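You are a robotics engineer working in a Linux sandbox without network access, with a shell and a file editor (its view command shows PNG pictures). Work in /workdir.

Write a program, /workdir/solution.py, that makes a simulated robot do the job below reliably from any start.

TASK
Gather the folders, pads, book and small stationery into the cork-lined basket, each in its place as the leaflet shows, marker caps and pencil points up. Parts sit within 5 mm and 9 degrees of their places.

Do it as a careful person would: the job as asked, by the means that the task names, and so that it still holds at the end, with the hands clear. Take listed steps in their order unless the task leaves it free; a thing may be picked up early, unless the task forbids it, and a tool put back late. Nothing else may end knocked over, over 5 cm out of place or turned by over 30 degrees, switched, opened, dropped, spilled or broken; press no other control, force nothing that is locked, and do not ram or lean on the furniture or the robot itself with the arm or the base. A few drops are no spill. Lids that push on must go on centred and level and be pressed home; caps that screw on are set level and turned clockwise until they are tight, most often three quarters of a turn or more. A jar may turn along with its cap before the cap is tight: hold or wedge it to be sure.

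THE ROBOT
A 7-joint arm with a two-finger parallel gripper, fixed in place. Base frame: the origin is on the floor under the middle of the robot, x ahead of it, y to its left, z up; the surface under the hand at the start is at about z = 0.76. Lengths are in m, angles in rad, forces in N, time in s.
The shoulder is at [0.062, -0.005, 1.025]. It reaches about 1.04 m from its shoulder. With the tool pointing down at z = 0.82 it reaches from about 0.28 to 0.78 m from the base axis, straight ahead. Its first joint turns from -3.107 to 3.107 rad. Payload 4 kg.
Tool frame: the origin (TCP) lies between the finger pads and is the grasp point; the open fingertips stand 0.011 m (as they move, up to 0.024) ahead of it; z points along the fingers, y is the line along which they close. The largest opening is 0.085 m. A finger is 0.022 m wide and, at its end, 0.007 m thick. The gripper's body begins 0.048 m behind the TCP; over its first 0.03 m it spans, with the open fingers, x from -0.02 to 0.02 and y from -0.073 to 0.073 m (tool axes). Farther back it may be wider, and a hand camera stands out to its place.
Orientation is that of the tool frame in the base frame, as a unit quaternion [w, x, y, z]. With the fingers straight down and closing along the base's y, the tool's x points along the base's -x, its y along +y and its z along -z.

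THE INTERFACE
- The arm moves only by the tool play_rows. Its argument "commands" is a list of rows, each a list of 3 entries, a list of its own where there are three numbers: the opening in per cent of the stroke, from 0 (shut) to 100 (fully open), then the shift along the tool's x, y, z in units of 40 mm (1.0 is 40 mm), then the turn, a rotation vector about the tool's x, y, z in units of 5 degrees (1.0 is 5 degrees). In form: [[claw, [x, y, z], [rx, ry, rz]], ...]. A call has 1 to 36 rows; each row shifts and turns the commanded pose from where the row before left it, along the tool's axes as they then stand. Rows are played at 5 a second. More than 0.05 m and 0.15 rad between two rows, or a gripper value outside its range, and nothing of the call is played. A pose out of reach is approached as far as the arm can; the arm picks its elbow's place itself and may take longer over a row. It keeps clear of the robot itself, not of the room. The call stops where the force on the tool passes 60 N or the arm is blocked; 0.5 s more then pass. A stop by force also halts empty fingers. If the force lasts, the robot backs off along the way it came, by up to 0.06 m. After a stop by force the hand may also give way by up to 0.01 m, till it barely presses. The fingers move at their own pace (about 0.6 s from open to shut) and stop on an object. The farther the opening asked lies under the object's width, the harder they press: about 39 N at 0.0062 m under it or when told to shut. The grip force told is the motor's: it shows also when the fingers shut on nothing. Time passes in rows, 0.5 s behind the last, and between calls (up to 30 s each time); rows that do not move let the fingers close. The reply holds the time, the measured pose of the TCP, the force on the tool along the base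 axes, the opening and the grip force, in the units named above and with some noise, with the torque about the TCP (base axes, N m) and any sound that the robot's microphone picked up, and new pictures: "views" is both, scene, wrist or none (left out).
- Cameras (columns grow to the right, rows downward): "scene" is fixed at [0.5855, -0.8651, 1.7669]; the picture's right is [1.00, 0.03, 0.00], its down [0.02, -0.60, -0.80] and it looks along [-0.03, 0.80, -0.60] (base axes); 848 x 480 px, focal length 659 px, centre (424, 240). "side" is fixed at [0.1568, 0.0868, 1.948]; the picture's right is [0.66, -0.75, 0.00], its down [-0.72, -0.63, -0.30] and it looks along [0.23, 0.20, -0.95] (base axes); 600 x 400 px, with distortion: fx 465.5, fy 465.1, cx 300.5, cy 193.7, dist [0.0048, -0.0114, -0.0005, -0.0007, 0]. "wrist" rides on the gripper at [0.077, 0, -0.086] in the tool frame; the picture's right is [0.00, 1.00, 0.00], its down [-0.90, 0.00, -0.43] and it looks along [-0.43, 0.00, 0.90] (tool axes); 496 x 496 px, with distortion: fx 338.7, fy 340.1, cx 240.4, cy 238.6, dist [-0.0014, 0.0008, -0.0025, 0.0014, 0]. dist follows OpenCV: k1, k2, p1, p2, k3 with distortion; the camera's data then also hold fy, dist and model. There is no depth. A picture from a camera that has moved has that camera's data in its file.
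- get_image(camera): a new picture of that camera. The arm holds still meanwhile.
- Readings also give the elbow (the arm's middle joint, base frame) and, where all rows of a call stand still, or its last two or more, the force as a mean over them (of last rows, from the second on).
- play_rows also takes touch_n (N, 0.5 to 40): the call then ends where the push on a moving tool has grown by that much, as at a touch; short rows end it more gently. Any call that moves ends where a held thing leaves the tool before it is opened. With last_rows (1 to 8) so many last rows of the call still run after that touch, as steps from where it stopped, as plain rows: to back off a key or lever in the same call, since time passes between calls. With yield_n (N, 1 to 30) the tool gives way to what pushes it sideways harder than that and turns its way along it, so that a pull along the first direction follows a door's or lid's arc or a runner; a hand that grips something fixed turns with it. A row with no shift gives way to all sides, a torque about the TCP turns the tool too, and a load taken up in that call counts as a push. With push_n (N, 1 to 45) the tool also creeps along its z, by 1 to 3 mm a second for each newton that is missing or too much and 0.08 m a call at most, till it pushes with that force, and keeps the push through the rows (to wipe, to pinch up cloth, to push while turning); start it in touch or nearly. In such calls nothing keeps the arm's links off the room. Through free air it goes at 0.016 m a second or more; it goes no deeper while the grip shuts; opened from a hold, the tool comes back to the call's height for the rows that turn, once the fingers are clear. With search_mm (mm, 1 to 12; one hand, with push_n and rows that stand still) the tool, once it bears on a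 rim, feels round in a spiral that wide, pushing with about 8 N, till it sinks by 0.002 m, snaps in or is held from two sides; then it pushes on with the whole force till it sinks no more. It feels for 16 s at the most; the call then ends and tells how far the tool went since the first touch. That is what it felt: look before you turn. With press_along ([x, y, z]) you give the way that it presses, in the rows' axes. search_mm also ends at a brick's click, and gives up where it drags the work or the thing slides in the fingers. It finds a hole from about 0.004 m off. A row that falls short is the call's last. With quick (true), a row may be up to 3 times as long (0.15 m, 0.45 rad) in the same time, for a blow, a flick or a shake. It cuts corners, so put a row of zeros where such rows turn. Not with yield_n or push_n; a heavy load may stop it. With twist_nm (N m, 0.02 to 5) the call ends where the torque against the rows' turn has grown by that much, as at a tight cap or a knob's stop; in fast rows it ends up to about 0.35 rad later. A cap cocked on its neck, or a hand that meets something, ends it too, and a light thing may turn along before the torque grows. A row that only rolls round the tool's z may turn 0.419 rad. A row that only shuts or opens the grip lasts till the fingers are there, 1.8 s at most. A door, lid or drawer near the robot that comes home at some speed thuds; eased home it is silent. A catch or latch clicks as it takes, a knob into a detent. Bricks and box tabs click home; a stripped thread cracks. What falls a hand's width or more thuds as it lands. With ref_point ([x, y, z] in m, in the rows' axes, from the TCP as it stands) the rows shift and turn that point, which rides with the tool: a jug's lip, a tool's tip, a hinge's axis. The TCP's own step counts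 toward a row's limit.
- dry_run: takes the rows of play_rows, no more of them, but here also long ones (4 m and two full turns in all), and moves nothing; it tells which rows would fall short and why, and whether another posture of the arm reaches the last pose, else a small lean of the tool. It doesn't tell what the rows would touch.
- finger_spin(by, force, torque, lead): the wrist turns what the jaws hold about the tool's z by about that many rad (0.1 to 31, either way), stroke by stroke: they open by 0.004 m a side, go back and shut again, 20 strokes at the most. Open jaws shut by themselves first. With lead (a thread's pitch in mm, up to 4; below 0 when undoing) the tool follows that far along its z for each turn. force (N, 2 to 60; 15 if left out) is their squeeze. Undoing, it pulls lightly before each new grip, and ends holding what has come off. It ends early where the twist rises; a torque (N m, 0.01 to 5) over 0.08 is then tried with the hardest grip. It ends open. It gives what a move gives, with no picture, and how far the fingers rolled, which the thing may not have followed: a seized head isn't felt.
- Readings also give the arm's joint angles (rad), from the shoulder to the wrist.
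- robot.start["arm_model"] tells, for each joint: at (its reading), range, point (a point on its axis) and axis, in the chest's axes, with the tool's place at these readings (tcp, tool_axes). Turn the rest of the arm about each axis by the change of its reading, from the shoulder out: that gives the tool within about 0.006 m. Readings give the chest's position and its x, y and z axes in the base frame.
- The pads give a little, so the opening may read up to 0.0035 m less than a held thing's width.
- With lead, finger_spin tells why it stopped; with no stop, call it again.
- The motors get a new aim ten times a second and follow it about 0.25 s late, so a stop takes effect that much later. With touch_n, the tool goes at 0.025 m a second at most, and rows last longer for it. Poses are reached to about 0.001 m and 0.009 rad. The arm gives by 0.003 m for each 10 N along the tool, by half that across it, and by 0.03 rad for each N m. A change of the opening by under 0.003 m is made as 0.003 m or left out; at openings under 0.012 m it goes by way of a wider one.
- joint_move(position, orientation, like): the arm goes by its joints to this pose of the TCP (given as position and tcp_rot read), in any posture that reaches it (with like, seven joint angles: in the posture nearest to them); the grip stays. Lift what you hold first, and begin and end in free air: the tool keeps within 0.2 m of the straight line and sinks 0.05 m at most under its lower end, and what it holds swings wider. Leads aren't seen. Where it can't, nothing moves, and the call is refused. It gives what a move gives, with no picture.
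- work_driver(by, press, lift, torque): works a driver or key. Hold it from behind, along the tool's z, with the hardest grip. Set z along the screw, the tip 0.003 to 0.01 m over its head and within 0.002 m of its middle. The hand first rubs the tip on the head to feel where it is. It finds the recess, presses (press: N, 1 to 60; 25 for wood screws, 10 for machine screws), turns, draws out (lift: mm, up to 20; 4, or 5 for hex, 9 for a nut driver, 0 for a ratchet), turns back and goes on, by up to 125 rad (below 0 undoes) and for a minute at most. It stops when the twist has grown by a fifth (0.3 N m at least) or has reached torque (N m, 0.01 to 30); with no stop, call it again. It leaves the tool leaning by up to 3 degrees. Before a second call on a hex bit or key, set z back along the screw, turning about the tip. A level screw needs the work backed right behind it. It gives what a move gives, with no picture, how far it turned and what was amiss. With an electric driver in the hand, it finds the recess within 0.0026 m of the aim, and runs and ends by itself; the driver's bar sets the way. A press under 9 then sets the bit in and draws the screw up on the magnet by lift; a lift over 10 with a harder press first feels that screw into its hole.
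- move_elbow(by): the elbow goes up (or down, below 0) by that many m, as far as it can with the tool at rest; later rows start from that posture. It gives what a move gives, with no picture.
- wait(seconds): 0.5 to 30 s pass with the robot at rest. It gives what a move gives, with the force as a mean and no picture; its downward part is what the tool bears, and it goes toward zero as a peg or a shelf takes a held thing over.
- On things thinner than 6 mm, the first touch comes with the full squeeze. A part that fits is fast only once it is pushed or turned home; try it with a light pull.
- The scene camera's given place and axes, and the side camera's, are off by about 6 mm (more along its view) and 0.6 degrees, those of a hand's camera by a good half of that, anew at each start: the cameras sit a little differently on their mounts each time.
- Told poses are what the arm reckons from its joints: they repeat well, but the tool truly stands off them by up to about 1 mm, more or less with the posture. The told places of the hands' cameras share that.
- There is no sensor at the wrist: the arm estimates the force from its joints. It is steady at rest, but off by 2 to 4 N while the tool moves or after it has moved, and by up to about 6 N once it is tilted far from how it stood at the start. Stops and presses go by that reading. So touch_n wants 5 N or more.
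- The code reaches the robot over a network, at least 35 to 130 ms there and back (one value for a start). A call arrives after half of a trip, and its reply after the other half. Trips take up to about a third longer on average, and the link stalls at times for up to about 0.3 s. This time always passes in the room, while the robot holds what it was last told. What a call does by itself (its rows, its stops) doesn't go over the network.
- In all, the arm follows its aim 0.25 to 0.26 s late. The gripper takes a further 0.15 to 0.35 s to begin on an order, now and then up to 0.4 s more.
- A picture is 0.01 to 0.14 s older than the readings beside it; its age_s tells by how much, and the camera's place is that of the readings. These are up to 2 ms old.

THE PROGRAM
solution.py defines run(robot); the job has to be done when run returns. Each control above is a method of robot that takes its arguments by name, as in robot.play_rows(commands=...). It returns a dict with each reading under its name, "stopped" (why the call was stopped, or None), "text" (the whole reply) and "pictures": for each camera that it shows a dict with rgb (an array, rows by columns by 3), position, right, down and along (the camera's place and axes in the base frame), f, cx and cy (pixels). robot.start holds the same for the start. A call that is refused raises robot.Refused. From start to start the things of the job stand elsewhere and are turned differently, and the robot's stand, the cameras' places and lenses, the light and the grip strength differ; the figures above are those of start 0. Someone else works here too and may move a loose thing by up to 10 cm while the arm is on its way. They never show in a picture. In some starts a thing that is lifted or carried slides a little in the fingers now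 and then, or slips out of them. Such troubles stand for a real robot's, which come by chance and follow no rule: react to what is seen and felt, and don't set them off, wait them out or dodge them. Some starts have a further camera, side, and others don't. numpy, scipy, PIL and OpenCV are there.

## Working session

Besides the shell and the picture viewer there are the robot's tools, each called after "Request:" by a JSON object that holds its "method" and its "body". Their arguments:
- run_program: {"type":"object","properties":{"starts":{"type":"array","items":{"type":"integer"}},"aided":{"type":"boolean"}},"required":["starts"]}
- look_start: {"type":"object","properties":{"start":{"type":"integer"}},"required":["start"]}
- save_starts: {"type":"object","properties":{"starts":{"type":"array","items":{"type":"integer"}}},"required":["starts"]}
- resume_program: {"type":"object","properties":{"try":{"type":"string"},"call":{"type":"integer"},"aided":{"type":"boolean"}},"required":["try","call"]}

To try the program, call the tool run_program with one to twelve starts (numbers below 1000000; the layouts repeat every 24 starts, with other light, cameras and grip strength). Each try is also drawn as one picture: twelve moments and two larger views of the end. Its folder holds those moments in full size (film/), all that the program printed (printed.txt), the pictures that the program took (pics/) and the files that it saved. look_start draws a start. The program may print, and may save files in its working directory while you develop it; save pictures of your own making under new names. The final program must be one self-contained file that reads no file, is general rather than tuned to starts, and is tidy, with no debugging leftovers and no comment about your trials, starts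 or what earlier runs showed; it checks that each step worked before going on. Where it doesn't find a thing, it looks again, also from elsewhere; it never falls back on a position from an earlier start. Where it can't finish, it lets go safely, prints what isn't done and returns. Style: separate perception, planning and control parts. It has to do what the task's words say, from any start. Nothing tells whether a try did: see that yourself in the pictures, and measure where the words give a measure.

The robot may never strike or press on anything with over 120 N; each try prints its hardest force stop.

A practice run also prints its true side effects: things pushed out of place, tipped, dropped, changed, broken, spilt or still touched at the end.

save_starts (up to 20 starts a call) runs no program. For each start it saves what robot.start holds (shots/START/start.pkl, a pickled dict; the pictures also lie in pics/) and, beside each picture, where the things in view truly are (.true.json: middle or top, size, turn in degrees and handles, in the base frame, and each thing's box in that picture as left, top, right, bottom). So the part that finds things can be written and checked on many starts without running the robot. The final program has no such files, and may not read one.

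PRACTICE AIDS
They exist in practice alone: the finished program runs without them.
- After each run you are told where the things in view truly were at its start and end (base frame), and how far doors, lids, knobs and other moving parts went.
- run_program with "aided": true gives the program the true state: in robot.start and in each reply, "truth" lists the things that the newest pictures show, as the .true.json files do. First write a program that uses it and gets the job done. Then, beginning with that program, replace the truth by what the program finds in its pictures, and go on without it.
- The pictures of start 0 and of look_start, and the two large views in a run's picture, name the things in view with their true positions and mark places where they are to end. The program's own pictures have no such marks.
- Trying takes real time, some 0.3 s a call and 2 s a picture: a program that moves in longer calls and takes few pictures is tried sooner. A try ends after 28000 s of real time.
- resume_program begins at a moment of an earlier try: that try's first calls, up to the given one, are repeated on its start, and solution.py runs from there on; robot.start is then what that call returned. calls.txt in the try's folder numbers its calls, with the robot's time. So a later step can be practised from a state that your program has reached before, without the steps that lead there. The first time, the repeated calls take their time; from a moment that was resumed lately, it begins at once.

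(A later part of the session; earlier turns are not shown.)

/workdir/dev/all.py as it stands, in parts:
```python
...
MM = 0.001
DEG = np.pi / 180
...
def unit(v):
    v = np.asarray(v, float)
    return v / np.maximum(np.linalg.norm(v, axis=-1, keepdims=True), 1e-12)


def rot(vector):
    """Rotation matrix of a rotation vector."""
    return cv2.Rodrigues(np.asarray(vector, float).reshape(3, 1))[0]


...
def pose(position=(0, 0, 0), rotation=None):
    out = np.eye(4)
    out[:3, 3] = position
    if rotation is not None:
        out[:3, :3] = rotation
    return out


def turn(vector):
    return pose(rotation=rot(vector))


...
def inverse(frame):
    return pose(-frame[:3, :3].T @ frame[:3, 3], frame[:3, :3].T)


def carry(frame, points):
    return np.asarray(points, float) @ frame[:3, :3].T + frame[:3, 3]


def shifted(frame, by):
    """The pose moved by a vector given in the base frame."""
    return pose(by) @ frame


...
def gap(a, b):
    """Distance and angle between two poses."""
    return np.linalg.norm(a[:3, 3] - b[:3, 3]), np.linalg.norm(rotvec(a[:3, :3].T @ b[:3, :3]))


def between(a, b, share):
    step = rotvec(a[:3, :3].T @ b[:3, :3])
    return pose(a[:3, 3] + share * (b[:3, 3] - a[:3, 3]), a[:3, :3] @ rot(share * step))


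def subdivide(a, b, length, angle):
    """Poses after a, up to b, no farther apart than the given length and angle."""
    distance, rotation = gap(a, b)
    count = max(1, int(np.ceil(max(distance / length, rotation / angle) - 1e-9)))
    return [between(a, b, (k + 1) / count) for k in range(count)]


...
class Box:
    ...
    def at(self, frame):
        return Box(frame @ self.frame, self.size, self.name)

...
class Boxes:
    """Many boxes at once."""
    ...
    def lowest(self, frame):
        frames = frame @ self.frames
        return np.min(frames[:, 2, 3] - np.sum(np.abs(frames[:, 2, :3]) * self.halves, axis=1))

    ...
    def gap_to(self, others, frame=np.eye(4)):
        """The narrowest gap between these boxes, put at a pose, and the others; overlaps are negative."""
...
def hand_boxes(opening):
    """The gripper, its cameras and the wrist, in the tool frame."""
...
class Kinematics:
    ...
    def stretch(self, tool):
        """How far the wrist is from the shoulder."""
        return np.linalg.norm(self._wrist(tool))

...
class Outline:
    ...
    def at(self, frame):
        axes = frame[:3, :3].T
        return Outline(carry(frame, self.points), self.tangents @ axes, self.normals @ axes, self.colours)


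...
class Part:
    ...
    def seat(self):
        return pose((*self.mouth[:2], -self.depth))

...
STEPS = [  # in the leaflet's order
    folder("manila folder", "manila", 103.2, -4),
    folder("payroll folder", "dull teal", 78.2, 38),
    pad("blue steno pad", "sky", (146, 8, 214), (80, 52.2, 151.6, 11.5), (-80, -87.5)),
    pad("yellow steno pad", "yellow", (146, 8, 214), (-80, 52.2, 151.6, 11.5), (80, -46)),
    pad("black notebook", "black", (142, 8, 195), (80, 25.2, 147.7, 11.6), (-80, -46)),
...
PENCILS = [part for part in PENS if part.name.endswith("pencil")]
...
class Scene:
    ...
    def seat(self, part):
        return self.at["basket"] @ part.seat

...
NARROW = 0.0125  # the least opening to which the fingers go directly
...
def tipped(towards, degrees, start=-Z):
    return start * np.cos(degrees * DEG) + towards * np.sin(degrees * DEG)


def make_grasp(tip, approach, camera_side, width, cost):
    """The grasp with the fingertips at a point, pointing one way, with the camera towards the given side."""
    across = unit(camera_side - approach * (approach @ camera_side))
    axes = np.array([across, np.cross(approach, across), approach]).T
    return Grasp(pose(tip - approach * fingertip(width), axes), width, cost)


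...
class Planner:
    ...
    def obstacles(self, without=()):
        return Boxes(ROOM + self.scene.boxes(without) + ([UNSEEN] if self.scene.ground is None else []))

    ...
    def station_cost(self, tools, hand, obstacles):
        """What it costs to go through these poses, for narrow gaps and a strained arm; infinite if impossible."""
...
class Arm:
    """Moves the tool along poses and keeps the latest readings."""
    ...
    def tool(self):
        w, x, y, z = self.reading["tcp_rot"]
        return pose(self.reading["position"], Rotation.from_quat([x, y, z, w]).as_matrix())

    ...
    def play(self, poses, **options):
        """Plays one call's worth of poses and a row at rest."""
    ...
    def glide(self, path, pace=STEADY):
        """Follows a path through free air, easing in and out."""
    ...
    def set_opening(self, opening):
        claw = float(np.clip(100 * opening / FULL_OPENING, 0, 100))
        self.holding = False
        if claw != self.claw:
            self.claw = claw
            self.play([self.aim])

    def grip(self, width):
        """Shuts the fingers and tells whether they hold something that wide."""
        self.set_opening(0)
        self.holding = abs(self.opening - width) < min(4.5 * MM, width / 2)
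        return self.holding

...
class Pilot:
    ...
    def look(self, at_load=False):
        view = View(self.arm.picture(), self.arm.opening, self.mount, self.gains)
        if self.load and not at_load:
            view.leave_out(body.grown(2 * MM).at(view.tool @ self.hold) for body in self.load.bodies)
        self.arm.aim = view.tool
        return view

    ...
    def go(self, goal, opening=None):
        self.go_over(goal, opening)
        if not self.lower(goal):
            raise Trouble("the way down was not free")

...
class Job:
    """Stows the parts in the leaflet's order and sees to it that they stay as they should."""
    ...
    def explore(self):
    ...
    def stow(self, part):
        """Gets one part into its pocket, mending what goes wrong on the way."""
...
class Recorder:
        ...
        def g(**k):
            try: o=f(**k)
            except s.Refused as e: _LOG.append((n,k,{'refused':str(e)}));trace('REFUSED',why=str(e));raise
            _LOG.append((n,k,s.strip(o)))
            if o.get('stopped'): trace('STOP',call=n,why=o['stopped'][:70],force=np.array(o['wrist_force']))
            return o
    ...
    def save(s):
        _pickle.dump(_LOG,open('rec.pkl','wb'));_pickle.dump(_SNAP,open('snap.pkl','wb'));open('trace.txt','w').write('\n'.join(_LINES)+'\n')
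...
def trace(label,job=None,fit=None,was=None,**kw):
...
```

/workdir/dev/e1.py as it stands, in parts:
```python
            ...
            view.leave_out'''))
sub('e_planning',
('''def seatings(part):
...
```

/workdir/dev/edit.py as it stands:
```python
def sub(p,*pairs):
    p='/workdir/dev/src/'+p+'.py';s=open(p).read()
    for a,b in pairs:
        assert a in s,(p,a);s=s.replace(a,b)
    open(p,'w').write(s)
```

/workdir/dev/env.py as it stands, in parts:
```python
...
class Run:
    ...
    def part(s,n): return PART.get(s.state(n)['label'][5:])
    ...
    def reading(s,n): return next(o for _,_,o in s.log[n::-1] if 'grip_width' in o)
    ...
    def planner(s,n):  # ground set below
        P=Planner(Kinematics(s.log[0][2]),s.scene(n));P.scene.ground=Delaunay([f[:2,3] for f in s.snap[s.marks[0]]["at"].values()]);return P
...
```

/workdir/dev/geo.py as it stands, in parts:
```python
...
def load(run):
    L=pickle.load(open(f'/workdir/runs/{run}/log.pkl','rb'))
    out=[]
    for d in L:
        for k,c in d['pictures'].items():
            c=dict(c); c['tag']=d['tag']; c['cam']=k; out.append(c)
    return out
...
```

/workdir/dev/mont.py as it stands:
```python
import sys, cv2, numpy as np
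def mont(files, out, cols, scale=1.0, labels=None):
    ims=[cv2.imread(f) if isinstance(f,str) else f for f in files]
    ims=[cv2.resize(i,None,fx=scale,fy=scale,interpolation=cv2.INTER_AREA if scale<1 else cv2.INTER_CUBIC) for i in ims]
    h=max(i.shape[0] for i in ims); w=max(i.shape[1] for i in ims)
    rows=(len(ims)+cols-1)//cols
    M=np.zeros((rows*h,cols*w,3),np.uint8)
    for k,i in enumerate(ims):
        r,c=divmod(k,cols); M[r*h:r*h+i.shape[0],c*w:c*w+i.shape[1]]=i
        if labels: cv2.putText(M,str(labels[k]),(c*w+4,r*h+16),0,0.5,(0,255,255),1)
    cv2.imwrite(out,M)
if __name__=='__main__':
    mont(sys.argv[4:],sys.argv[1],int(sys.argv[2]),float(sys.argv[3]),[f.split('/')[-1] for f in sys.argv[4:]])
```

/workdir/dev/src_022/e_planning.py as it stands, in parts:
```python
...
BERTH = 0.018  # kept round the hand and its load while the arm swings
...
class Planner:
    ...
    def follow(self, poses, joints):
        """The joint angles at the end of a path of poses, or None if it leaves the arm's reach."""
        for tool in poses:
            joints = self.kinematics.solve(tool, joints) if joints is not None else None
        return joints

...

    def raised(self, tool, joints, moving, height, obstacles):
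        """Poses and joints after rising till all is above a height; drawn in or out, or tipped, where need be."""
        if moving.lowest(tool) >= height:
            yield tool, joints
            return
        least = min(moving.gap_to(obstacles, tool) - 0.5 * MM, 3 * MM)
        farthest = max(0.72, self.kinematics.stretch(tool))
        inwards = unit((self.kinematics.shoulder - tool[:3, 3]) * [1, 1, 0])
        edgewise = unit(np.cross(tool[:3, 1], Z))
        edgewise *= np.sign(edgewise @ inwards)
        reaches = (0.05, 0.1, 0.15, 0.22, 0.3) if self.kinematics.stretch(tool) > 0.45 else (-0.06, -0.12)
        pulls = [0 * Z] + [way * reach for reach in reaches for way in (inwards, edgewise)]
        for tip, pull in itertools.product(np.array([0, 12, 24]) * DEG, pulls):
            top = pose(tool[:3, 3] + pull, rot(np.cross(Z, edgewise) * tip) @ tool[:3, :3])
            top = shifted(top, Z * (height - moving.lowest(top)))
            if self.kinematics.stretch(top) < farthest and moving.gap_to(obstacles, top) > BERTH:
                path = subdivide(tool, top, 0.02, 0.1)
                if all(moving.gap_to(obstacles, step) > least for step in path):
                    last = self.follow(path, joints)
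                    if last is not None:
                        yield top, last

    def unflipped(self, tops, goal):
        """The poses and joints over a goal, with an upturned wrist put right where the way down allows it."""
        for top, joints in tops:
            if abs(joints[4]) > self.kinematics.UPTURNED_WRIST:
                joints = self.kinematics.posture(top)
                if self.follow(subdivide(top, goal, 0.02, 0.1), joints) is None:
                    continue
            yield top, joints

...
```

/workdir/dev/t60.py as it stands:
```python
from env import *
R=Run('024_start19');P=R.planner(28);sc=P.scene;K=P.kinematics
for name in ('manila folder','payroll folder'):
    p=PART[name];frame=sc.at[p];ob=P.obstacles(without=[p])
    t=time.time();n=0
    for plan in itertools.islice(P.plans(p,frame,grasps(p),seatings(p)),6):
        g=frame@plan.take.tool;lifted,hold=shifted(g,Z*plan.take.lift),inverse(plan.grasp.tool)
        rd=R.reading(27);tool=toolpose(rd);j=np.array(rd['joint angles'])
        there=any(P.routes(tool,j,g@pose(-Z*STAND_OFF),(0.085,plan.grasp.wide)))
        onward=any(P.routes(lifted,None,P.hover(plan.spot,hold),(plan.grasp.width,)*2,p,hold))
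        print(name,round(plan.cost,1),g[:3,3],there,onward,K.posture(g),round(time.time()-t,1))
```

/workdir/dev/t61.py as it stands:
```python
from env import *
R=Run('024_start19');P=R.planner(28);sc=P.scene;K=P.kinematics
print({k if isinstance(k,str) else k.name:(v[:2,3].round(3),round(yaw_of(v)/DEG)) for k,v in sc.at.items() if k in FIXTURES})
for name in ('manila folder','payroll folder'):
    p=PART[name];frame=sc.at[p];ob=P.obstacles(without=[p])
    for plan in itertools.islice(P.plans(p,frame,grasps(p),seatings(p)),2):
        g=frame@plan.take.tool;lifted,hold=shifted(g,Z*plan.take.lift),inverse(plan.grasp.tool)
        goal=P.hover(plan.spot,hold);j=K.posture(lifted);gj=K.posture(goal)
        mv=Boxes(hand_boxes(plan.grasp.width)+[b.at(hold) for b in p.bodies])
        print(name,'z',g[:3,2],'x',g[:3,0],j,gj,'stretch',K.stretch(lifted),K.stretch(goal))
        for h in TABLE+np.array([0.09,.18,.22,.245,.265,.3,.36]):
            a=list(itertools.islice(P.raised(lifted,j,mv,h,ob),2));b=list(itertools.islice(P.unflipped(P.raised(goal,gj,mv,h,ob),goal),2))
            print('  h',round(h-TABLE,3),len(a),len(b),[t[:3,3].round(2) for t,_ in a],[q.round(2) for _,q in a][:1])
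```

```bash
cd /workdir/dev; sed -n 30,180p src/a_geometry.py | grep -v '^$' | head -135; cat jit.py
```

```text
    """Rotation matrix of a rotation vector."""
    return cv2.Rodrigues(np.asarray(vector, float).reshape(3, 1))[0]
def rotvec(matrix):
    return Rotation.from_matrix(matrix[:3, :3]).as_rotvec()
def pose(position=(0, 0, 0), rotation=None):
    out = np.eye(4)
    out[:3, 3] = position
    if rotation is not None:
        out[:3, :3] = rotation
    return out
def turn(vector):
    return pose(rotation=rot(vector))
def upright(x, y, z, yaw):
    return pose((x, y, z), rot(Z * yaw))
def twist(six):
    """Pose of a shift and a rotation vector."""
    return pose(six[:3], rot(six[3:6]))
def inverse(frame):
    return pose(-frame[:3, :3].T @ frame[:3, 3], frame[:3, :3].T)
def carry(frame, points):
    return np.asarray(points, float) @ frame[:3, :3].T + frame[:3, 3]
def shifted(frame, by):
    """The pose moved by a vector given in the base frame."""
    return pose(by) @ frame
def yaw_of(frame):
    return np.arctan2(frame[1, 0], frame[0, 0])
def yaws_from(frame, first, last, step):
    """A range of headings, given in degrees from that of a pose."""
    return yaw_of(frame) + np.arange(first, last + 1, step) * DEG
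def wrap(angle):
    return (angle + np.pi) % (2 * np.pi) - np.pi
def gap(a, b):
    """Distance and angle between two poses."""
    return np.linalg.norm(a[:3, 3] - b[:3, 3]), np.linalg.norm(rotvec(a[:3, :3].T @ b[:3, :3]))
def between(a, b, share):
    step = rotvec(a[:3, :3].T @ b[:3, :3])
    return pose(a[:3, 3] + share * (b[:3, 3] - a[:3, 3]), a[:3, :3] @ rot(share * step))
def subdivide(a, b, length, angle):
    """Poses after a, up to b, no farther apart than the given length and angle."""
    distance, rotation = gap(a, b)
    count = max(1, int(np.ceil(max(distance / length, rotation / angle) - 1e-9)))
    return [between(a, b, (k + 1) / count) for k in range(count)]
def box_corners(size, centre=(0, 0, 0)):
    return np.array(list(itertools.product((-0.5, 0.5), repeat=3))) * size + centre
@dataclass
class Box:
    frame: np.ndarray
    size: np.ndarray
    name: str = ""
    @staticmethod
    def spanning(x, y, z, name=""):
        """The box between the given limits along the three axes."""
        limits = np.sort(np.array([x, y, z], float), axis=1)
        return Box(pose(limits.mean(1)), limits[:, 1] - limits[:, 0], name)
    @staticmethod
    def bar(a, b, width, thickness, name=""):
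        """A bar from a to b with its ends drawn out; the width lies along x where it can."""
        a, b = np.asarray(a, float), np.asarray(b, float)
        along = unit(b - a)
        across = unit(np.cross(along, X if abs(along[0]) < 0.9 else Y))
        axes = np.array([np.cross(across, along), across, along]).T
        return Box(pose((a + b) / 2, axes), np.array([width, thickness, np.linalg.norm(b - a) + thickness]), name)
    def at(self, frame):
        return Box(frame @ self.frame, self.size, self.name)
    def grown(self, by):
        return Box(self.frame, self.size + 2 * np.asarray(by), self.name)
    def corners(self):
        return carry(self.frame, box_corners(self.size))
    def blocks(self, eye, points):
        """Which of the points the box hides from the eye."""
        back = inverse(self.frame)
        start = carry(back, eye)
        way = carry(back, points) - start
        way[np.abs(way) < 1e-12] = 1e-12
        a, b = (-self.size / 2 - start) / way, (self.size / 2 - start) / way
        enter, leave = np.minimum(a, b).max(-1), np.maximum(a, b).min(-1)
        return (enter < leave) & (enter < 1) & (leave > 0)
class Boxes:
    """Many boxes at once."""
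    WIDE = 0.03  # wider gaps all read as this
    def __init__(self, boxes):
        self.frames = np.array([box.frame for box in boxes]).reshape(-1, 4, 4)
        self.halves = np.array([box.size for box in boxes]).reshape(-1, 3) / 2
    def lowest(self, frame):
        frames = frame @ self.frames
        return np.min(frames[:, 2, 3] - np.sum(np.abs(frames[:, 2, :3]) * self.halves, axis=1))
    def distances(self, points):
        """From each point to each box."""
        local = np.einsum("nmi,mij->nmj", points[:, None] - self.frames[:, :3, 3], self.frames[:, :3, :3])
        return np.linalg.norm(np.maximum(np.abs(local) - self.halves, 0), axis=2)
    def gap_to(self, others, frame=np.eye(4)):
        """The narrowest gap between these boxes, put at a pose, and the others; overlaps are negative."""
        frames = frame @ self.frames
        i, j = np.nonzero(others.distances(frames[:, :3, 3]) - np.linalg.norm(self.halves, axis=1)[:, None] < self.WIDE)
        if not len(i):
            return self.WIDE
        mine, theirs = frames[i, :3, :3], others.frames[j, :3, :3]
        my_axes, their_axes = mine.transpose(0, 2, 1), theirs.transpose(0, 2, 1)
        crossed = np.cross(my_axes[:, :, None], their_axes[:, None, :]).reshape(-1, 9, 3)
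        axes = unit(np.concatenate([my_axes, their_axes, crossed], axis=1))
        apart = np.abs(axes @ (frames[i, :3, 3:] - others.frames[j, :3, 3:]))
        apart -= np.abs(axes @ mine) @ self.halves[i][:, :, None] + np.abs(axes @ theirs) @ others.halves[j][:, :, None]
        apart[np.linalg.norm(axes, axis=2) < 0.5] = -np.inf
        return min(apart.max(1).min(), self.WIDE)
from env import *
S=pickle.load(open('/workdir/dev/scenes.pkl','rb'));K=pickle.load(open('/workdir/dev/kins.pkl','rb'))
def finish(sc):
    sc.ground=Delaunay([f[:2,3] for f in sc.at.values()]);return sc
def known(s):
    sc=Scene();sc.at={PART.get(n,n):f for n,f in S[s].items()};return Kinematics(K[s]),finish(sc)
def jittered(s):
    r=np.random.default_rng(s);U=r.uniform;k=Kinematics(K[s%11]);sc=Scene()
    B=upright(U(.43,.49),U(.29,.41),CORK_TOP,-45*DEG) if s%2 else upright(U(.49,.51),U(-.14,.04),CORK_TOP,-90*DEG);sc.at['basket']=B
    def put(thing,boxes,xs,ys,yaws,m):
        for _ in range(3000):
            f=upright(*carry(B,(U(*xs),U(*ys),0))[:2],TABLE,yaw_of(B)+U(*yaws)*DEG)
            flat=lambda bs:Boxes([Box(pose((*b.frame[:2,3],0),b.frame[:3,:3]),b.size) if b.frame[2,2]>.99 or abs(b.frame[2,2])<.1 else b for b in bs])
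            if flat([b.at(f) for b in boxes]).gap_to(flat(sc.boxes()))>m: sc.at[thing]=f;return f
        raise RuntimeError(thing)
    f=put('rack',FIXTURES['rack'],(-.42,-.355),(-.03,.09),(67,103),.003);sc.at.update({p:f@p.home for p in RACKED})
    f=put('pen rest',FIXTURES['pen rest'],(.31,.35),(-.03,.03),(75,105),.018);sc.at.update({p:f@p.home for p in PENS})
    put('leaflet',[solid('l',(-215,215),(-5,260),(0,50))],(.26,.45),(.14,.17),(-10,4),.0)
    for p in STEPS:
        if p.kind=='small': put(p,p.bodies,(-.22,.51),(-.21,.05),(0,360),.018)
    return k,finish(sc)
if __name__=='__main__':
  for s in map(int,sys.argv[1:]):
    k,sc=known(s) if s<100 else jittered(s);P=Planner(k,sc)
    tool=next(P.outlooks(sc.at['basket'][:3,3],.45));q=k.posture(tool);op=FULL_OPENING;out=[];t0=time.time()
    for p in STEPS:
        for leg in range(3):
            t=time.time();a=P.choose(p,tool,q,op)
            if a is None: out.append('%s NO PLAN %.0fs'%(p.name,time.time()-t));break
            end=sc.at["basket"]@a.spot.frame@a.grasp.tool;tool=sc.at["basket"]@a.spot.withdrawn(a.grasp,RETREAT);q=P.follow([end,tool],k.posture(P.hover(a.spot,inverse(a.grasp.tool))));op=a.grasp.ajar
            g=a.grasp.tool;tip=carry(g,Z*fingertip(a.grasp.width))
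            msg='%s %.1f (g%.1f t%.1f s%.1f)'%(p.name,a.cost,a.grasp.cost,a.take.cost,a.spot.cost)
            if len(sys.argv)==2: print(msg,'tilt %.0f tip x%.0f bite %.0f short %.0f lean %.1f %.0fs'%(np.degrees(np.arccos(-g[2,2])),tip[0]*1000,(p.size[2]-tip[2])*1000,(a.spot.frame[2,3]+p.depth)*1000,np.degrees(np.arccos(min(1,a.spot.frame[2,2]))),time.time()-t))
            if not a.spot.final: out.append('DETOUR '+msg+' %.0fs'%(time.time()-t));sc.at[p]=sc.at['basket']@a.spot.frame;continue
            if a.cost>10 or leg: out.append(msg)
            break
        sc.put_in(p)
    print(s,'%.0fs'%(time.time()-t0),'; '.join(out),flush=True)
```

```bash
cd /workdir/dev; cat > e70.py <<'EOF'
from edit import sub
src=open('src/e_planning.py').read()
a=src.index('    def raised(self, tool, joints, moving');b=src.index('    def unflipped(')
new='''    def passes(self, start, end, moving, obstacles):
        """Tells whether a straight move keeps a little way off everything, or no nearer than it begins."""
        room, (distance, angle), done = moving.gap_to(obstacles, start), gap(start, end), 0
        least, length = min(room - 0.5 * MM, 3 * MM), distance + 0.25 * angle
        while done < length and room > least:
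            done += max(room, 0) + 2 * MM
            room = moving.gap_to(obstacles, between(start, end, min(1, done / length)))
        return room > least

    def raised(self, tool, joints, moving, height, obstacles):
        """Poses and joints after rising till all is above a height."""
        if moving.lowest(tool) >= height:
            yield tool, joints
            return
        farthest = max(0.72, self.kinematics.stretch(tool))
        for top in self.eased(tool, moving.lowest(tool)):
            top = shifted(top, Z * (height - moving.lowest(top)))
            if self.kinematics.stretch(top) < farthest and moving.gap_to(obstacles, top) > BERTH:
                last = self.passes(tool, top, moving, obstacles) and self.follow(subdivide(tool, top, 0.02, 0.1), joints)
                if last is not False and last is not None:
                    yield top, last

    def eased(self, tool, foot):
        """A pose, then ones that bring the wrist to an easier reach: drawn in or out, tipped, or leant sideways.

        The hand leans about a point at the height of its load's foot, so that the load stays in its lane.
        """
        inwards = unit((self.kinematics.shoulder - tool[:3, 3]) * [1, 1, 0])
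        edgewise, sideways = (unit(way * (way @ inwards)) for way in (np.cross(tool[:3, 1], Z), tool[:3, 1] * [1, 1, 0]))
        reaches = (0.05, 0.1, 0.15, 0.22, 0.3) if self.kinematics.stretch(tool) > 0.45 else (-0.06, -0.12)
        pulls = [0 * Z] + [way * reach for reach in reaches for way in (inwards, edgewise)]
        for tip, pull in itertools.product(np.array([0, 12, 24]) * DEG, pulls):
            yield pose(tool[:3, 3] + pull, rot(np.cross(Z, edgewise) * tip) @ tool[:3, :3])
        pivot = pose((*tool[:2, 3], foot))
        for lean, reach in itertools.product(np.array([8, 14, 20, 26]) * DEG, (0, 0.05, 0.1, -0.05)):
            yield shifted(pivot @ turn(np.cross(Z, sideways) * lean) @ inverse(pivot) @ tool, edgewise * reach)

'''
open('src/e_planning.py','w').write(src[:a]+new+src[b:])
sub('e_planning',('''                last = self.passes(tool, top, moving, obstacles) and self.follow(subdivide(tool, top, 0.02, 0.1), joints)
                if last is not False and last is not None:
                    yield top, last
''','''                if self.passes(tool, top, moving, obstacles):
                    last = self.follow(subdivide(tool, top, 0.02, 0.1), joints)
                    if last is not None:
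                        yield top, last
'''),('''        edgewise, sideways = (unit(way * (way @ inwards)) for way in (np.cross(tool[:3, 1], Z), tool[:3, 1] * [1, 1, 0]))
''','''        sideways = unit(tool[:3, 1] * [1, 1, 0])
        edgewise, sideways = (way * np.sign(way @ inwards) for way in (np.cross(sideways, Z), sideways))
'''))
EOF
python3 e70.py; python3 t61.py; timeout 100 python3 t60.py
```

```text
{'basket': (array([0.338, 0.437]), -45), 'rack': (array([0.076, 0.685]), 38), 'pen rest': (array([0.581, 0.247]), 45), 'leaflet': (array([0.734, 0.267]), -50)}
manila folder z [ 0.2886  0.1864 -0.9391] x [0.7297 0.5922 0.3418] [ 1.4772  0.9695 -0.9     0.6065  1.0607  1.667  -1.2258] [ 1.1453  0.8497  0.      0.5901  0.3489  1.7763 -1.8795] stretch 0.7049521295874918 0.7086901523799782
  h 0.09 2 2 [array([0.03, 0.65, 1.07]), array([-0.01,  0.62,  1.07])] [array([ 1.53,  0.89, -0.91,  0.64,  1.04,  1.74, -1.28])]
  h 0.18 2 2 [array([0.09, 0.66, 1.16]), array([0.05, 0.63, 1.16])] [array([ 1.44,  0.82, -0.96,  0.46,  1.01,  1.77, -1.11])]
  h 0.22 2 2 [array([0.01, 0.6 , 1.2 ]), array([0.1 , 0.64, 1.2 ])] [array([ 1.51,  0.69, -0.98,  0.6 ,  0.97,  1.84, -1.29])]
  h 0.245 2 2 [array([0.07, 0.61, 1.23]), array([0.03, 0.58, 1.23])] [array([ 1.33,  0.65, -1.05,  0.63,  0.91,  1.74, -1.23])]
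  h 0.265 2 2 [array([0.07, 0.61, 1.25]), array([0.03, 0.58, 1.25])] [array([ 1.4 ,  0.67, -1.02,  0.5 ,  0.94,  1.81, -1.17])]
  h 0.3 2 2 [array([0.08, 0.59, 1.27]), array([0.13, 0.61, 1.27])] [array([ 1.23,  0.58, -1.11,  0.63,  0.85,  1.72, -1.21])]
  h 0.36 1 2 [array([0.09, 0.58, 1.33])] [array([ 1.16,  0.53, -1.16,  0.55,  0.8 ,  1.73, -1.17])]
manila folder z [ 0.2886  0.1864 -0.9391] x [0.7297 0.5922 0.3418] [ 1.4852  0.9676 -0.9     0.5864  1.0624  1.6811 -1.2152] [ 1.1495  0.8355  0.      0.6006  0.3514  1.7734 -1.8847] stretch 0.707132120952482 0.7075728775127428
  h 0.09 2 2 [array([0.03, 0.65, 1.08]), array([-0.01,  0.62,  1.08])] [array([ 1.54,  0.89, -0.91,  0.61,  1.04,  1.76, -1.27])]
  h 0.18 2 2 [array([0.05, 0.63, 1.17]), array([0.01, 0.6 , 1.17])] [array([ 1.42,  0.74, -0.99,  0.64,  0.97,  1.75, -1.25])]
  h 0.22 2 2 [array([0.01, 0.6 , 1.21]), array([0.1 , 0.64, 1.21])] [array([ 1.52,  0.69, -0.98,  0.57,  0.98,  1.86, -1.27])]
  h 0.245 2 2 [array([0.06, 0.61, 1.23]), array([0.03, 0.58, 1.23])] [array([ 1.34,  0.65, -1.05,  0.61,  0.92,  1.76, -1.22])]
  h 0.265 2 2 [array([0.06, 0.61, 1.25]), array([0.03, 0.58, 1.25])] [array([ 1.42,  0.67, -1.02,  0.47,  0.95,  1.83, -1.15])]
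  h 0.3 2 2 [array([0.08, 0.59, 1.28]), array([0.13, 0.61, 1.27])] [array([ 1.25,  0.58, -1.11,  0.6 ,  0.86,  1.74, -1.2 ])]
  h 0.36 1 2 [array([0.09, 0.57, 1.33])] [array([ 1.18,  0.53, -1.16,  0.53,  0.81,  1.75, -1.16])]
payroll folder z [ 0.411   0.2864 -0.8655] x [0.6685 0.5508 0.4997] [ 1.586   1.0118 -0.9     0.5946  1.2563  1.6293 -1.3133] [ 1.3328  0.921   0.45    0.5461  0.1602  1.8542 -1.7753] stretch 0.7061957994010569 0.7145866418122638
  h 0.09 0 2 [] []
  h 0.18 2 2 [array([0.06, 0.69, 1.16]), array([0.02, 0.66, 1.16])] [array([ 1.54,  0.84, -0.96,  0.51,  1.2 ,  1.69, -1.22])]
  h 0.22 2 2 [array([0.08, 0.67, 1.2 ]), array([0.04, 0.64, 1.2 ])] [array([ 1.4 ,  0.74, -1.04,  0.66,  1.14,  1.62, -1.29])]
  h 0.245 2 2 [array([0.08, 0.67, 1.22]), array([0.04, 0.64, 1.22])] [array([ 1.47,  0.75, -1.02,  0.51,  1.16,  1.69, -1.2 ])]
  h 0.265 2 2 [array([0.04, 0.64, 1.24]), array([-0.  ,  0.61,  1.24])] [array([ 1.52,  0.69, -1.02,  0.55,  1.15,  1.74, -1.28])]
  h 0.3 2 2 [array([0.09, 0.66, 1.27]), array([0.05, 0.63, 1.27])] [array([ 1.38,  0.67, -1.08,  0.53,  1.11,  1.66, -1.21])]
  h 0.36 1 1 [array([0.1 , 0.64, 1.33])] [array([ 1.32,  0.61, -1.13,  0.48,  1.06,  1.66, -1.18])]
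payroll folder z [ 0.411   0.2864 -0.8655] x [-0.6685 -0.5508 -0.4997] [ 1.586   1.0119 -0.9     0.5943  1.2563  1.6294  1.8286] [1.3328 0.9209 0.45   0.5462 0.1602 1.8542 1.3664] stretch 0.7061957994010569 0.7145866418122638
  h 0.09 0 2 [] []
  h 0.18 2 2 [array([0.06, 0.69, 1.16]), array([0.02, 0.66, 1.16])] [array([ 1.54,  0.84, -0.96,  0.51,  1.2 ,  1.69,  1.92])]
  h 0.22 2 2 [array([0.08, 0.67, 1.2 ]), array([0.04, 0.64, 1.2 ])] [array([ 1.4 ,  0.74, -1.04,  0.66,  1.14,  1.62,  1.85])]
  h 0.245 2 2 [array([0.08, 0.67, 1.22]), array([0.04, 0.64, 1.22])] [array([ 1.47,  0.75, -1.02,  0.51,  1.16,  1.69,  1.94])]
  h 0.265 2 2 [array([0.04, 0.64, 1.24]), array([-0.  ,  0.61,  1.24])] [array([ 1.52,  0.69, -1.02,  0.55,  1.15,  1.74,  1.87])]
  h 0.3 2 2 [array([0.09, 0.66, 1.27]), array([0.05, 0.63, 1.27])] [array([ 1.38,  0.67, -1.08,  0.53,  1.11,  1.66,  1.93])]
  h 0.36 1 1 [array([0.1 , 0.64, 1.33])] [array([ 1.32,  0.61, -1.13,  0.48,  1.06,  1.66,  1.96])]
manila folder 6.4 [0.0705 0.6851 0.9895] True True [ 1.5454  0.8977 -0.45    0.7622  0.6856  1.438  -1.2044] 8.0
manila folder 6.4 [0.0696 0.6846 0.9954] True True [ 1.437   0.9823 -0.9     0.739   1.058   1.5777 -1.3071] 8.7
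manila folder 6.6 [0.069  0.6839 0.9886] True True [ 1.4326  0.9405 -0.9     0.9646  1.214   1.4817 -1.5011] 9.5
manila folder 8.0 [0.0705 0.6851 0.9895] True True [ 1.5453  0.8978 -0.45    0.7619  0.6856  1.4381  1.9374] 13.3
manila folder 8.1 [0.0696 0.6846 0.9954] True True [ 1.4371  0.9824 -0.9     0.7388  1.058   1.5778  1.8347] 14.1
manila folder 8.3 [0.069  0.6839 0.9886] True True [ 1.4326  0.9405 -0.9     0.9644  1.214   1.4818  1.6407] 15.3
payroll folder 7.0 [0.043  0.7168 0.9886] True True [ 1.5437  1.033  -0.9     0.7312  1.261   1.5498 -1.4154] 3.7
payroll folder 8.7 [0.043  0.7168 0.9886] True True [ 1.5437  1.033  -0.9     0.731   1.261   1.5498  1.7264] 5.3
payroll folder 9.2 [0.0743 0.7416 0.9886] True True [ 1.539   1.0841 -0.9     0.5891  1.2828  1.5497 -1.2964] 6.8
payroll folder 9.5 [0.0417 0.716  0.9942] True True [ 1.5491  1.0282 -0.9     0.72    1.2585  1.5595 -1.4073] 7.9
payroll folder 9.8 [0.0416 0.7157 0.9874] True True [ 1.5478  1.0116 -0.9     0.925   1.4308  1.5121 -1.6049] 9.4
payroll folder 10.7 [0.073  0.7405 0.9874] True True [ 1.5226  1.0486 -0.9     0.8282  1.4484  1.4871 -1.5099] 11.3
```

```bash
cd /workdir/dev; cat build.py | head -40; cat rec.py | head -80; head -30 faults2.py
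```

```text
import glob,sys,re
src=''.join(open(f).read() for f in sorted(glob.glob('/workdir/dev/src/*.py')))
devsrc=src.rstrip()+'\n\n\n'+open('/workdir/dev/rec.py').read()
def load_all(g): open('/workdir/dev/all.py','w').write(devsrc); exec(compile(devsrc,'/workdir/dev/all.py','exec'),g)
if __name__=='__main__':
    if sys.argv[1:]==['final']:
        open('/workdir/solution.py','w').write(''.join(l for l in src.splitlines(True) if not l.rstrip().endswith('#DEV')).rstrip()+'\n')
    else:
        open('/workdir/solution.py','w').write(devsrc+''.join('\n\n'+open(f).read() for f in sys.argv[1:]))
    open('/workdir/dev/all.py','w').write(devsrc)
import pickle as _pickle, time as _time, copy as _copy, traceback as _tb
_T0=_time.time();_LOG=[];_LINES=[];_SNAP={}
class Recorder:
    def __init__(s,r): s._r=r; s.start=r.start; s.Refused=r.Refused; _LOG.clear();_LINES.clear();_SNAP.clear();_LOG.append(('start',{},s.strip(r.start)))
    def strip(s,o):
        o=dict(o)
        if o.get('pictures'): o['pictures']={k:dict(v,rgb=cv2.imencode('.png',np.asarray(v['rgb']))[1]) for k,v in o['pictures'].items()}
        return o
    def __getattr__(s,n):
        f=getattr(s._r,n)
        def g(**k):
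            try: o=f(**k)
            except s.Refused as e: _LOG.append((n,k,{'refused':str(e)}));trace('REFUSED',why=str(e));raise
            _LOG.append((n,k,s.strip(o)))
            if o.get('stopped'): trace('STOP',call=n,why=o['stopped'][:70],force=np.array(o['wrist_force']))
            return o
        return g
    def save(s):
        _pickle.dump(_LOG,open('rec.pkl','wb'));_pickle.dump(_SNAP,open('snap.pkl','wb'));open('trace.txt','w').write('\n'.join(_LINES)+'\n')
def _nm(k): return k if isinstance(k,str) else k.name
def trace(label,job=None,fit=None,was=None,**kw):
    n=len(_LOG)-1;t='%4d %s'%(n,label)
    if job is not None:
        _SNAP[n]=dict(at={_nm(k):v.copy() for k,v in job.scene.at.items()},placed=[p.name for p in job.scene.placed],mount=job.pilot.mount,gains=job.pilot.gains,claw=job.arm.claw,label=label)
        t+=' t=%.0f wall %.0f cpu %.0f'%(job.arm.reading['time'],_time.time()-_T0,_time.process_time())
    if fit is not None:
        _SNAP[(n,label)]=(fit.frame,was)
        t+=' sup %.2f n %d'%(fit.support,fit.count)
        if was is not None:
            d=inverse(was)@fit.frame;t+=' d %s r %s'%(' '.join('%.1f'%x for x in d[:3,3]*1000),' '.join('%.1f'%x for x in np.degrees(rotvec(d))))
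    for k,v in kw.items(): t+=' %s %s'%(k,' '.join('%.1f'%x for x in np.ravel(v)) if isinstance(v,(float,np.ndarray)) else str(v)[:70])
    _LINES.append(t)

FAULTS={}
def fault(where,h,part):
    f=FAULTS.get((where,part.name))
    if f: FAULTS[where,part.name]=f[1:];trace('NOTE fault '+where);f[0](h,part)
def _slide(mm,deg=0):
    def f(h,part):
        arm=h.arm;fr=h.scene.at[part];t=arm.aim
        arm.set_opening(h.plan.grasp.ajar);arm.glide([shifted(t,fr[:3,0]*mm*MM)@turn(Y*deg*DEG)],Arm.GENTLE);arm.grip(h.plan.grasp.width)
        off=inverse(t)@arm.aim;h.plan.take=replace(h.plan.take,tool=h.plan.take.tool@off)
    return f
_sq=squared
def _bind(h,part):
    global squared
    def once(frame):
        global squared
        squared=_sq;return frame@pose(Z*.015)@turn(X*-1.1*DEG)@pose(-Z*.015)
    squared=once
FAULTS['lift','manila folder']=[_slide(8,1)]
FAULTS['lift','payroll folder']=[_bind,_slide(-9,-1)]
FAULTS['lift','yellow steno pad']=[_slide(7,2)]
FAULTS['lift','black notebook']=[_slide(-8,0)]
FAULTS['lift','red notebook']=[_slide(8,0)]
FAULTS['lift','book']=[_slide(-8,0)]
FAULTS['lift','blue steno pad']=[_slide(-6,0)]
def _run(self):
    self.explore();todo=STEPS[:8]
    for part in todo: self.stow(part)
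    trace("==== end", job=self)
Job.run=_run
Job.report=lambda self:print({p.name:str(t) for p,t in self.troubles.items()})
```

```bash
cd /workdir/dev; cat > exp_pen.py <<'EOF'
def _run(self):
    self.explore();part=PENCILS[0];self.stow(part)
    arm,scene=self.arm,self.scene;seat=scene.seat(part);mid=carry(seat,part.middle);B=scene.at['basket'][:3,:3]
    def state():
        t=arm.reading['truth'];t=t['things'] if isinstance(t,dict) else t
        t=min(t,key=lambda t:np.linalg.norm(np.array(t['centre'])-mid));return np.r_[B.T@(t['centre']-mid)*1000,t['tilt']]
    def tool(heading,along,tilt=15):
        approach=tipped(-Z,tilt,X);g=make_grasp(part.middle+Z*along+approach*7.5*MM,approach,Z,part.size[1],0)
        return seat@turn(Z*heading*DEG)@g.tool
    self.pilot.go(tool(150,0.02)@pose(-Z*0.055),0.03);self.pilot.look();out=[]
    rng=np.random.default_rng(0)
    for i in range(168):
        v=(i//2)%7;along=0.059 if v==4 else -0.02 if v==6 else 0.02;h=(175,90)[i%2]
        t=tool(h,along);arm.set_opening(0.03)
        arm.glide([arm.aim@pose(-Z*0.0)]+[tool(k,along)@pose(-Z*0.022) for k in np.linspace(265-h,h,5)]+[t],(0.012,0.12))
        ok=arm.grip(part.size[1])
        for dz in {0:(2,0.5),2:(4,),3:(2,-0.8),6:(2,0.5)}.get(v,()): arm.glide([shifted(t,Z*dz*MM)],Arm.CREEP)
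        a=state()
        arm.set_opening(0.05 if v==5 else NARROW);arm.glide([arm.aim@pose(-Z*0.022)],Arm.GENTLE);arm.play([arm.aim]*4)
        out.append(np.r_[v,h,ok,a,state()]);np.save('exp.npy',np.array(out))
    trace("==== end", job=self)
Job.run=_run
Job.report=lambda self:None
EOF
cd ..; python3 dev/build.py dev/exp_pen.py
```

```text
(no output)
```

Request:
{"method": "run_program", "body": {"starts": [22], "aided": true}}

```text
start 22: the program ran to its end; ended at 115 s after 49 calls; force stops 0; side effects: none; picture: runs/025_start22/film.png
truly, at the start (base frame, m): manila folder middle [0.481, 0.383, 0.878], turned 9.0 degrees; payroll folder middle [0.474, 0.424, 0.878], turned 9.0 degrees; steno pad middle [0.567, 0.351, 0.872], turned 9.0 degrees; steno pad middle [0.417, 0.283, 0.872], turned 9.0 degrees; spiral notebook middle [0.574, 0.31, 0.862], turned 9.0 degrees; spiral notebook middle [0.41, 0.325, 0.862], turned 9.0 degrees; paperback book middle [0.562, 0.265, 0.852], turned 9.0 degrees; battery pack middle [0.414, 0.24, 0.82], turned 9.0 degrees; pencil middle [0.538, -0.33, 0.779], turned -82.0 degrees; pencil middle [0.548, -0.41, 0.779], turned -82.0 degrees; flip chart marker middle [0.543, -0.371, 0.783], turned -82.0 degrees; flip chart marker middle [0.554, -0.45, 0.783], turned -82.0 degrees; flip chart marker middle [0.533, -0.291, 0.783], turned -82.0 degrees; stapler middle [0.324, -0.116, 0.774], turned 67.0 degrees; stapler middle [0.322, 0.11, 0.774], turned 111.0 degrees; wall charger middle [0.399, -0.251, 0.79], turned -126.0 degrees
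truly, at the end (base frame, m): manila folder middle [0.481, 0.383, 0.878], turned 9.0 degrees; payroll folder middle [0.474, 0.424, 0.878], turned 9.0 degrees; steno pad middle [0.567, 0.351, 0.872], turned 9.0 degrees; steno pad middle [0.417, 0.283, 0.872], turned 9.0 degrees; spiral notebook middle [0.574, 0.31, 0.862], turned 9.0 degrees; spiral notebook middle [0.41, 0.325, 0.862], turned 9.0 degrees; paperback book middle [0.562, 0.265, 0.852], turned 9.0 degrees; battery pack middle [0.414, 0.24, 0.82], turned 9.0 degrees; pencil middle [0.492, -0.132, 0.861], turned -27.0 degrees; pencil middle [0.548, -0.41, 0.779], turned -82.0 degrees; flip chart marker middle [0.543, -0.371, 0.783], turned -82.0 degrees; flip chart marker middle [0.554, -0.45, 0.783], turned -82.0 degrees; flip chart marker middle [0.533, -0.292, 0.783], turned -82.0 degrees; stapler middle [0.324, -0.116, 0.774], turned 67.0 degrees; stapler middle [0.322, 0.11, 0.774], turned 111.0 degrees; wall charger middle [0.399, -0.251, 0.79], turned -126.0 degrees
Stopped: the arm fell short of its path.
```

```bash
cd /workdir; cat > dev/t65.py <<'EOF'
import numpy as np,sys,glob
np.set_printoptions(suppress=True,precision=1,linewidth=170)
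a=np.vstack([np.load(f) for f in glob.glob(f'/workdir/runs/{sys.argv[1]}*/exp.npy')]);print(len(a),a[:,2].mean())
for v in sorted(set(a[:,0])):
    r=a[a[:,0]==v];print(int(v),'pre ',''.join(str(int(x)) for x in r[:,6]),'\n  post',''.join(str(int(x)) for x in r[:,10]),'off',''.join(str(int(round(x))) for x in np.hypot(r[:,7],r[:,8])),'z %.1f'%r[:,5].mean())
EOF
python3 dev/t65.py 025
```

```text
Traceback (most recent call last):
  File "/workdir/dev/t65.py", line 3, in <module>
    a=np.vstack([np.load(f) for f in glob.glob(f'/workdir/runs/{sys.argv[1]}*/exp.npy')]);print(len(a),a[:,2].mean())
    return _nx.concatenate(arrs, 0, dtype=dtype, casting=casting)
           ~~~~~~~~~~~~~~~^^^^^^^^^^^^^^^^^^^^^^^^^^^^^^^^^^^^^^^
ValueError: need at least one array to concatenate
```

```bash
cd /workdir/dev; cat > t66.py <<'EOF'
from env import *
for run in ('024_start22','024_start23','024_start19','022_start77'):
  R=Run(run);P=R.planner(len(R.log));sc=P.scene
  for full in (0,1):
    sc=R.scene(len(R.log));sc.placed=set(STEPS)
    for q in STEPS: sc.at[q]=sc.seat(q)
    if not full:
        for q in STEPS[10:]: sc.at.pop(q)
    sc.ground=P.scene.ground;P.scene=sc
    for p in PENCILS:
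        ob=P.obstacles(without=[p]);s=''
        for h in range(0,360,15):
            best=None
            for tilt,along in itertools.product((15,25,35,45,55,65),(.02,.04,.059)):
                ap=tipped(-Z,tilt,X);g=make_grasp(p.middle+Z*along+ap*7.5*MM,ap,Z,p.size[1],0);t=sc.seat(p)@turn(Z*h*DEG)@g.tool
                c=P.station_cost([t@pose(-Z*b) for b in (0,.02,.045)],Boxes(hand_boxes(.02)),ob)
                if c<3: best=tilt;break
            s+=' %d:%d'%(h,best) if best else ''
        print(run[4:],full,p.name[0],s)
EOF
python3 t66.py
```

```text
start22 0 l  30:25 45:45 60:55 75:55 90:45 105:35
start22 0 r  90:45 105:15 120:15 135:15 150:15 165:15 180:25
start22 1 l  30:35 45:45 60:55 75:55 90:45 105:35
start22 1 r  90:45 105:35 120:35 135:35 150:35 165:15 180:25
start23 0 l  30:25 45:15 60:45 75:45 90:35 105:15
start23 0 r  90:35 105:15 120:15 135:15 150:15 165:15
start23 1 l  30:35 45:35 60:45 75:45 90:35 105:35
start23 1 r  90:35 105:35 120:35 135:35 150:35 165:15
start19 0 l  30:25 45:15 60:15 75:45 90:45
start19 0 r  90:45 105:45 120:15 135:15 150:15 165:15 180:15
start19 1 l  30:35 45:35 60:35 75:45 90:45
start19 1 r  90:45 105:45 120:35 135:35 150:35 165:15 180:15
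start77 0 l  30:25 45:45 60:45 75:45 90:35 105:15
start77 0 r  90:15 105:15 120:15 135:15 150:15 165:25
start77 1 l  30:35 45:45 60:45 75:45 90:35 105:35
start77 1 r  90:35 105:35 120:35 135:35 150:35 165:25
```

```bash
cd /workdir/dev; sed -i 's/part=PENCILS\[0\]/part=PENCILS[1]/; s/tilt=15/tilt=30/; s/h=(175,90)\[i%2\]/h=(165,105)[i%2]/; s/265-h/270-h/; s/tool(150,0.02)/tool(105,0.02)/; s/along=0.059 if v==4 else -0.02 if v==6/along=0.059 if v==4 else -0.005 if v==6/' exp_pen.py; cd ..; python3 dev/build.py dev/exp_pen.py
```

```text
(no output)
```

Request:
{"method": "run_program", "body": {"starts": [22], "aided": true}}

```text
start 22: the program ran to its end; ended at 597 s after 305 calls; force stops 0; side effects: none; picture: runs/026_start22/film.png
truly, at the start (base frame, m): manila folder middle [0.481, 0.383, 0.878], turned 9.0 degrees; payroll folder middle [0.474, 0.424, 0.878], turned 9.0 degrees; steno pad middle [0.567, 0.351, 0.872], turned 9.0 degrees; steno pad middle [0.417, 0.283, 0.872], turned 9.0 degrees; spiral notebook middle [0.574, 0.31, 0.862], turned 9.0 degrees; spiral notebook middle [0.41, 0.325, 0.862], turned 9.0 degrees; paperback book middle [0.562, 0.265, 0.852], turned 9.0 degrees; battery pack middle [0.414, 0.24, 0.82], turned 9.0 degrees; pencil middle [0.538, -0.33, 0.779], turned -82.0 degrees; pencil middle [0.548, -0.41, 0.779], turned -82.0 degrees; flip chart marker middle [0.543, -0.371, 0.783], turned -82.0 degrees; flip chart marker middle [0.554, -0.45, 0.783], turned -82.0 degrees; flip chart marker middle [0.533, -0.291, 0.783], turned -82.0 degrees; stapler middle [0.324, -0.116, 0.774], turned 67.0 degrees; stapler middle [0.322, 0.11, 0.774], turned 111.0 degrees; wall charger middle [0.399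, -0.251, 0.79], turned -126.0 degrees
truly, at the end (base frame, m): manila folder middle [0.481, 0.383, 0.878], turned 9.0 degrees; payroll folder middle [0.474, 0.424, 0.878], turned 9.0 degrees; steno pad middle [0.567, 0.351, 0.872], turned 9.0 degrees; steno pad middle [0.417, 0.283, 0.872], turned 9.0 degrees; spiral notebook middle [0.574, 0.31, 0.862], turned 9.0 degrees; spiral notebook middle [0.41, 0.325, 0.862], turned 9.0 degrees; paperback book middle [0.562, 0.265, 0.852], turned 9.0 degrees; battery pack middle [0.414, 0.24, 0.82], turned 9.0 degrees; pencil middle [0.538, -0.331, 0.779], turned -83.0 degrees; pencil middle [0.493, -0.166, 0.86], turned -15.0 degrees; flip chart marker middle [0.544, -0.372, 0.783], turned -83.0 degrees; flip chart marker middle [0.554, -0.451, 0.783], turned -83.0 degrees; flip chart marker middle [0.534, -0.292, 0.783], turned -83.0 degrees; stapler middle [0.324, -0.116, 0.774], turned 67.0 degrees; stapler middle [0.322, 0.11, 0.774], turned 111.0 degrees; wall charger middle [0.399, -0.251, 0.79], turned -126.0 degrees
Stopped: the arm fell short of its path.
```

```bash
cd /workdir; python3 dev/t65.py 026
```

```text
35 1.0
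0 pre  413434 
  post 416665 off 416666 z 0.8
1 pre  134334 
  post 455565 off 565666 z 0.3
2 pre  423234 
  post 454053 off 454355 z 3.8
3 pre  53000 
  post 56000 off 56332 z -0.3
4 pre  5300 
  post 5600 off 5632 z 0.2
5 pre  5304 
  post 5666 off 5666 z -0.0
6 pre  5452 
  post 6555 off 6556 z 0.7
```

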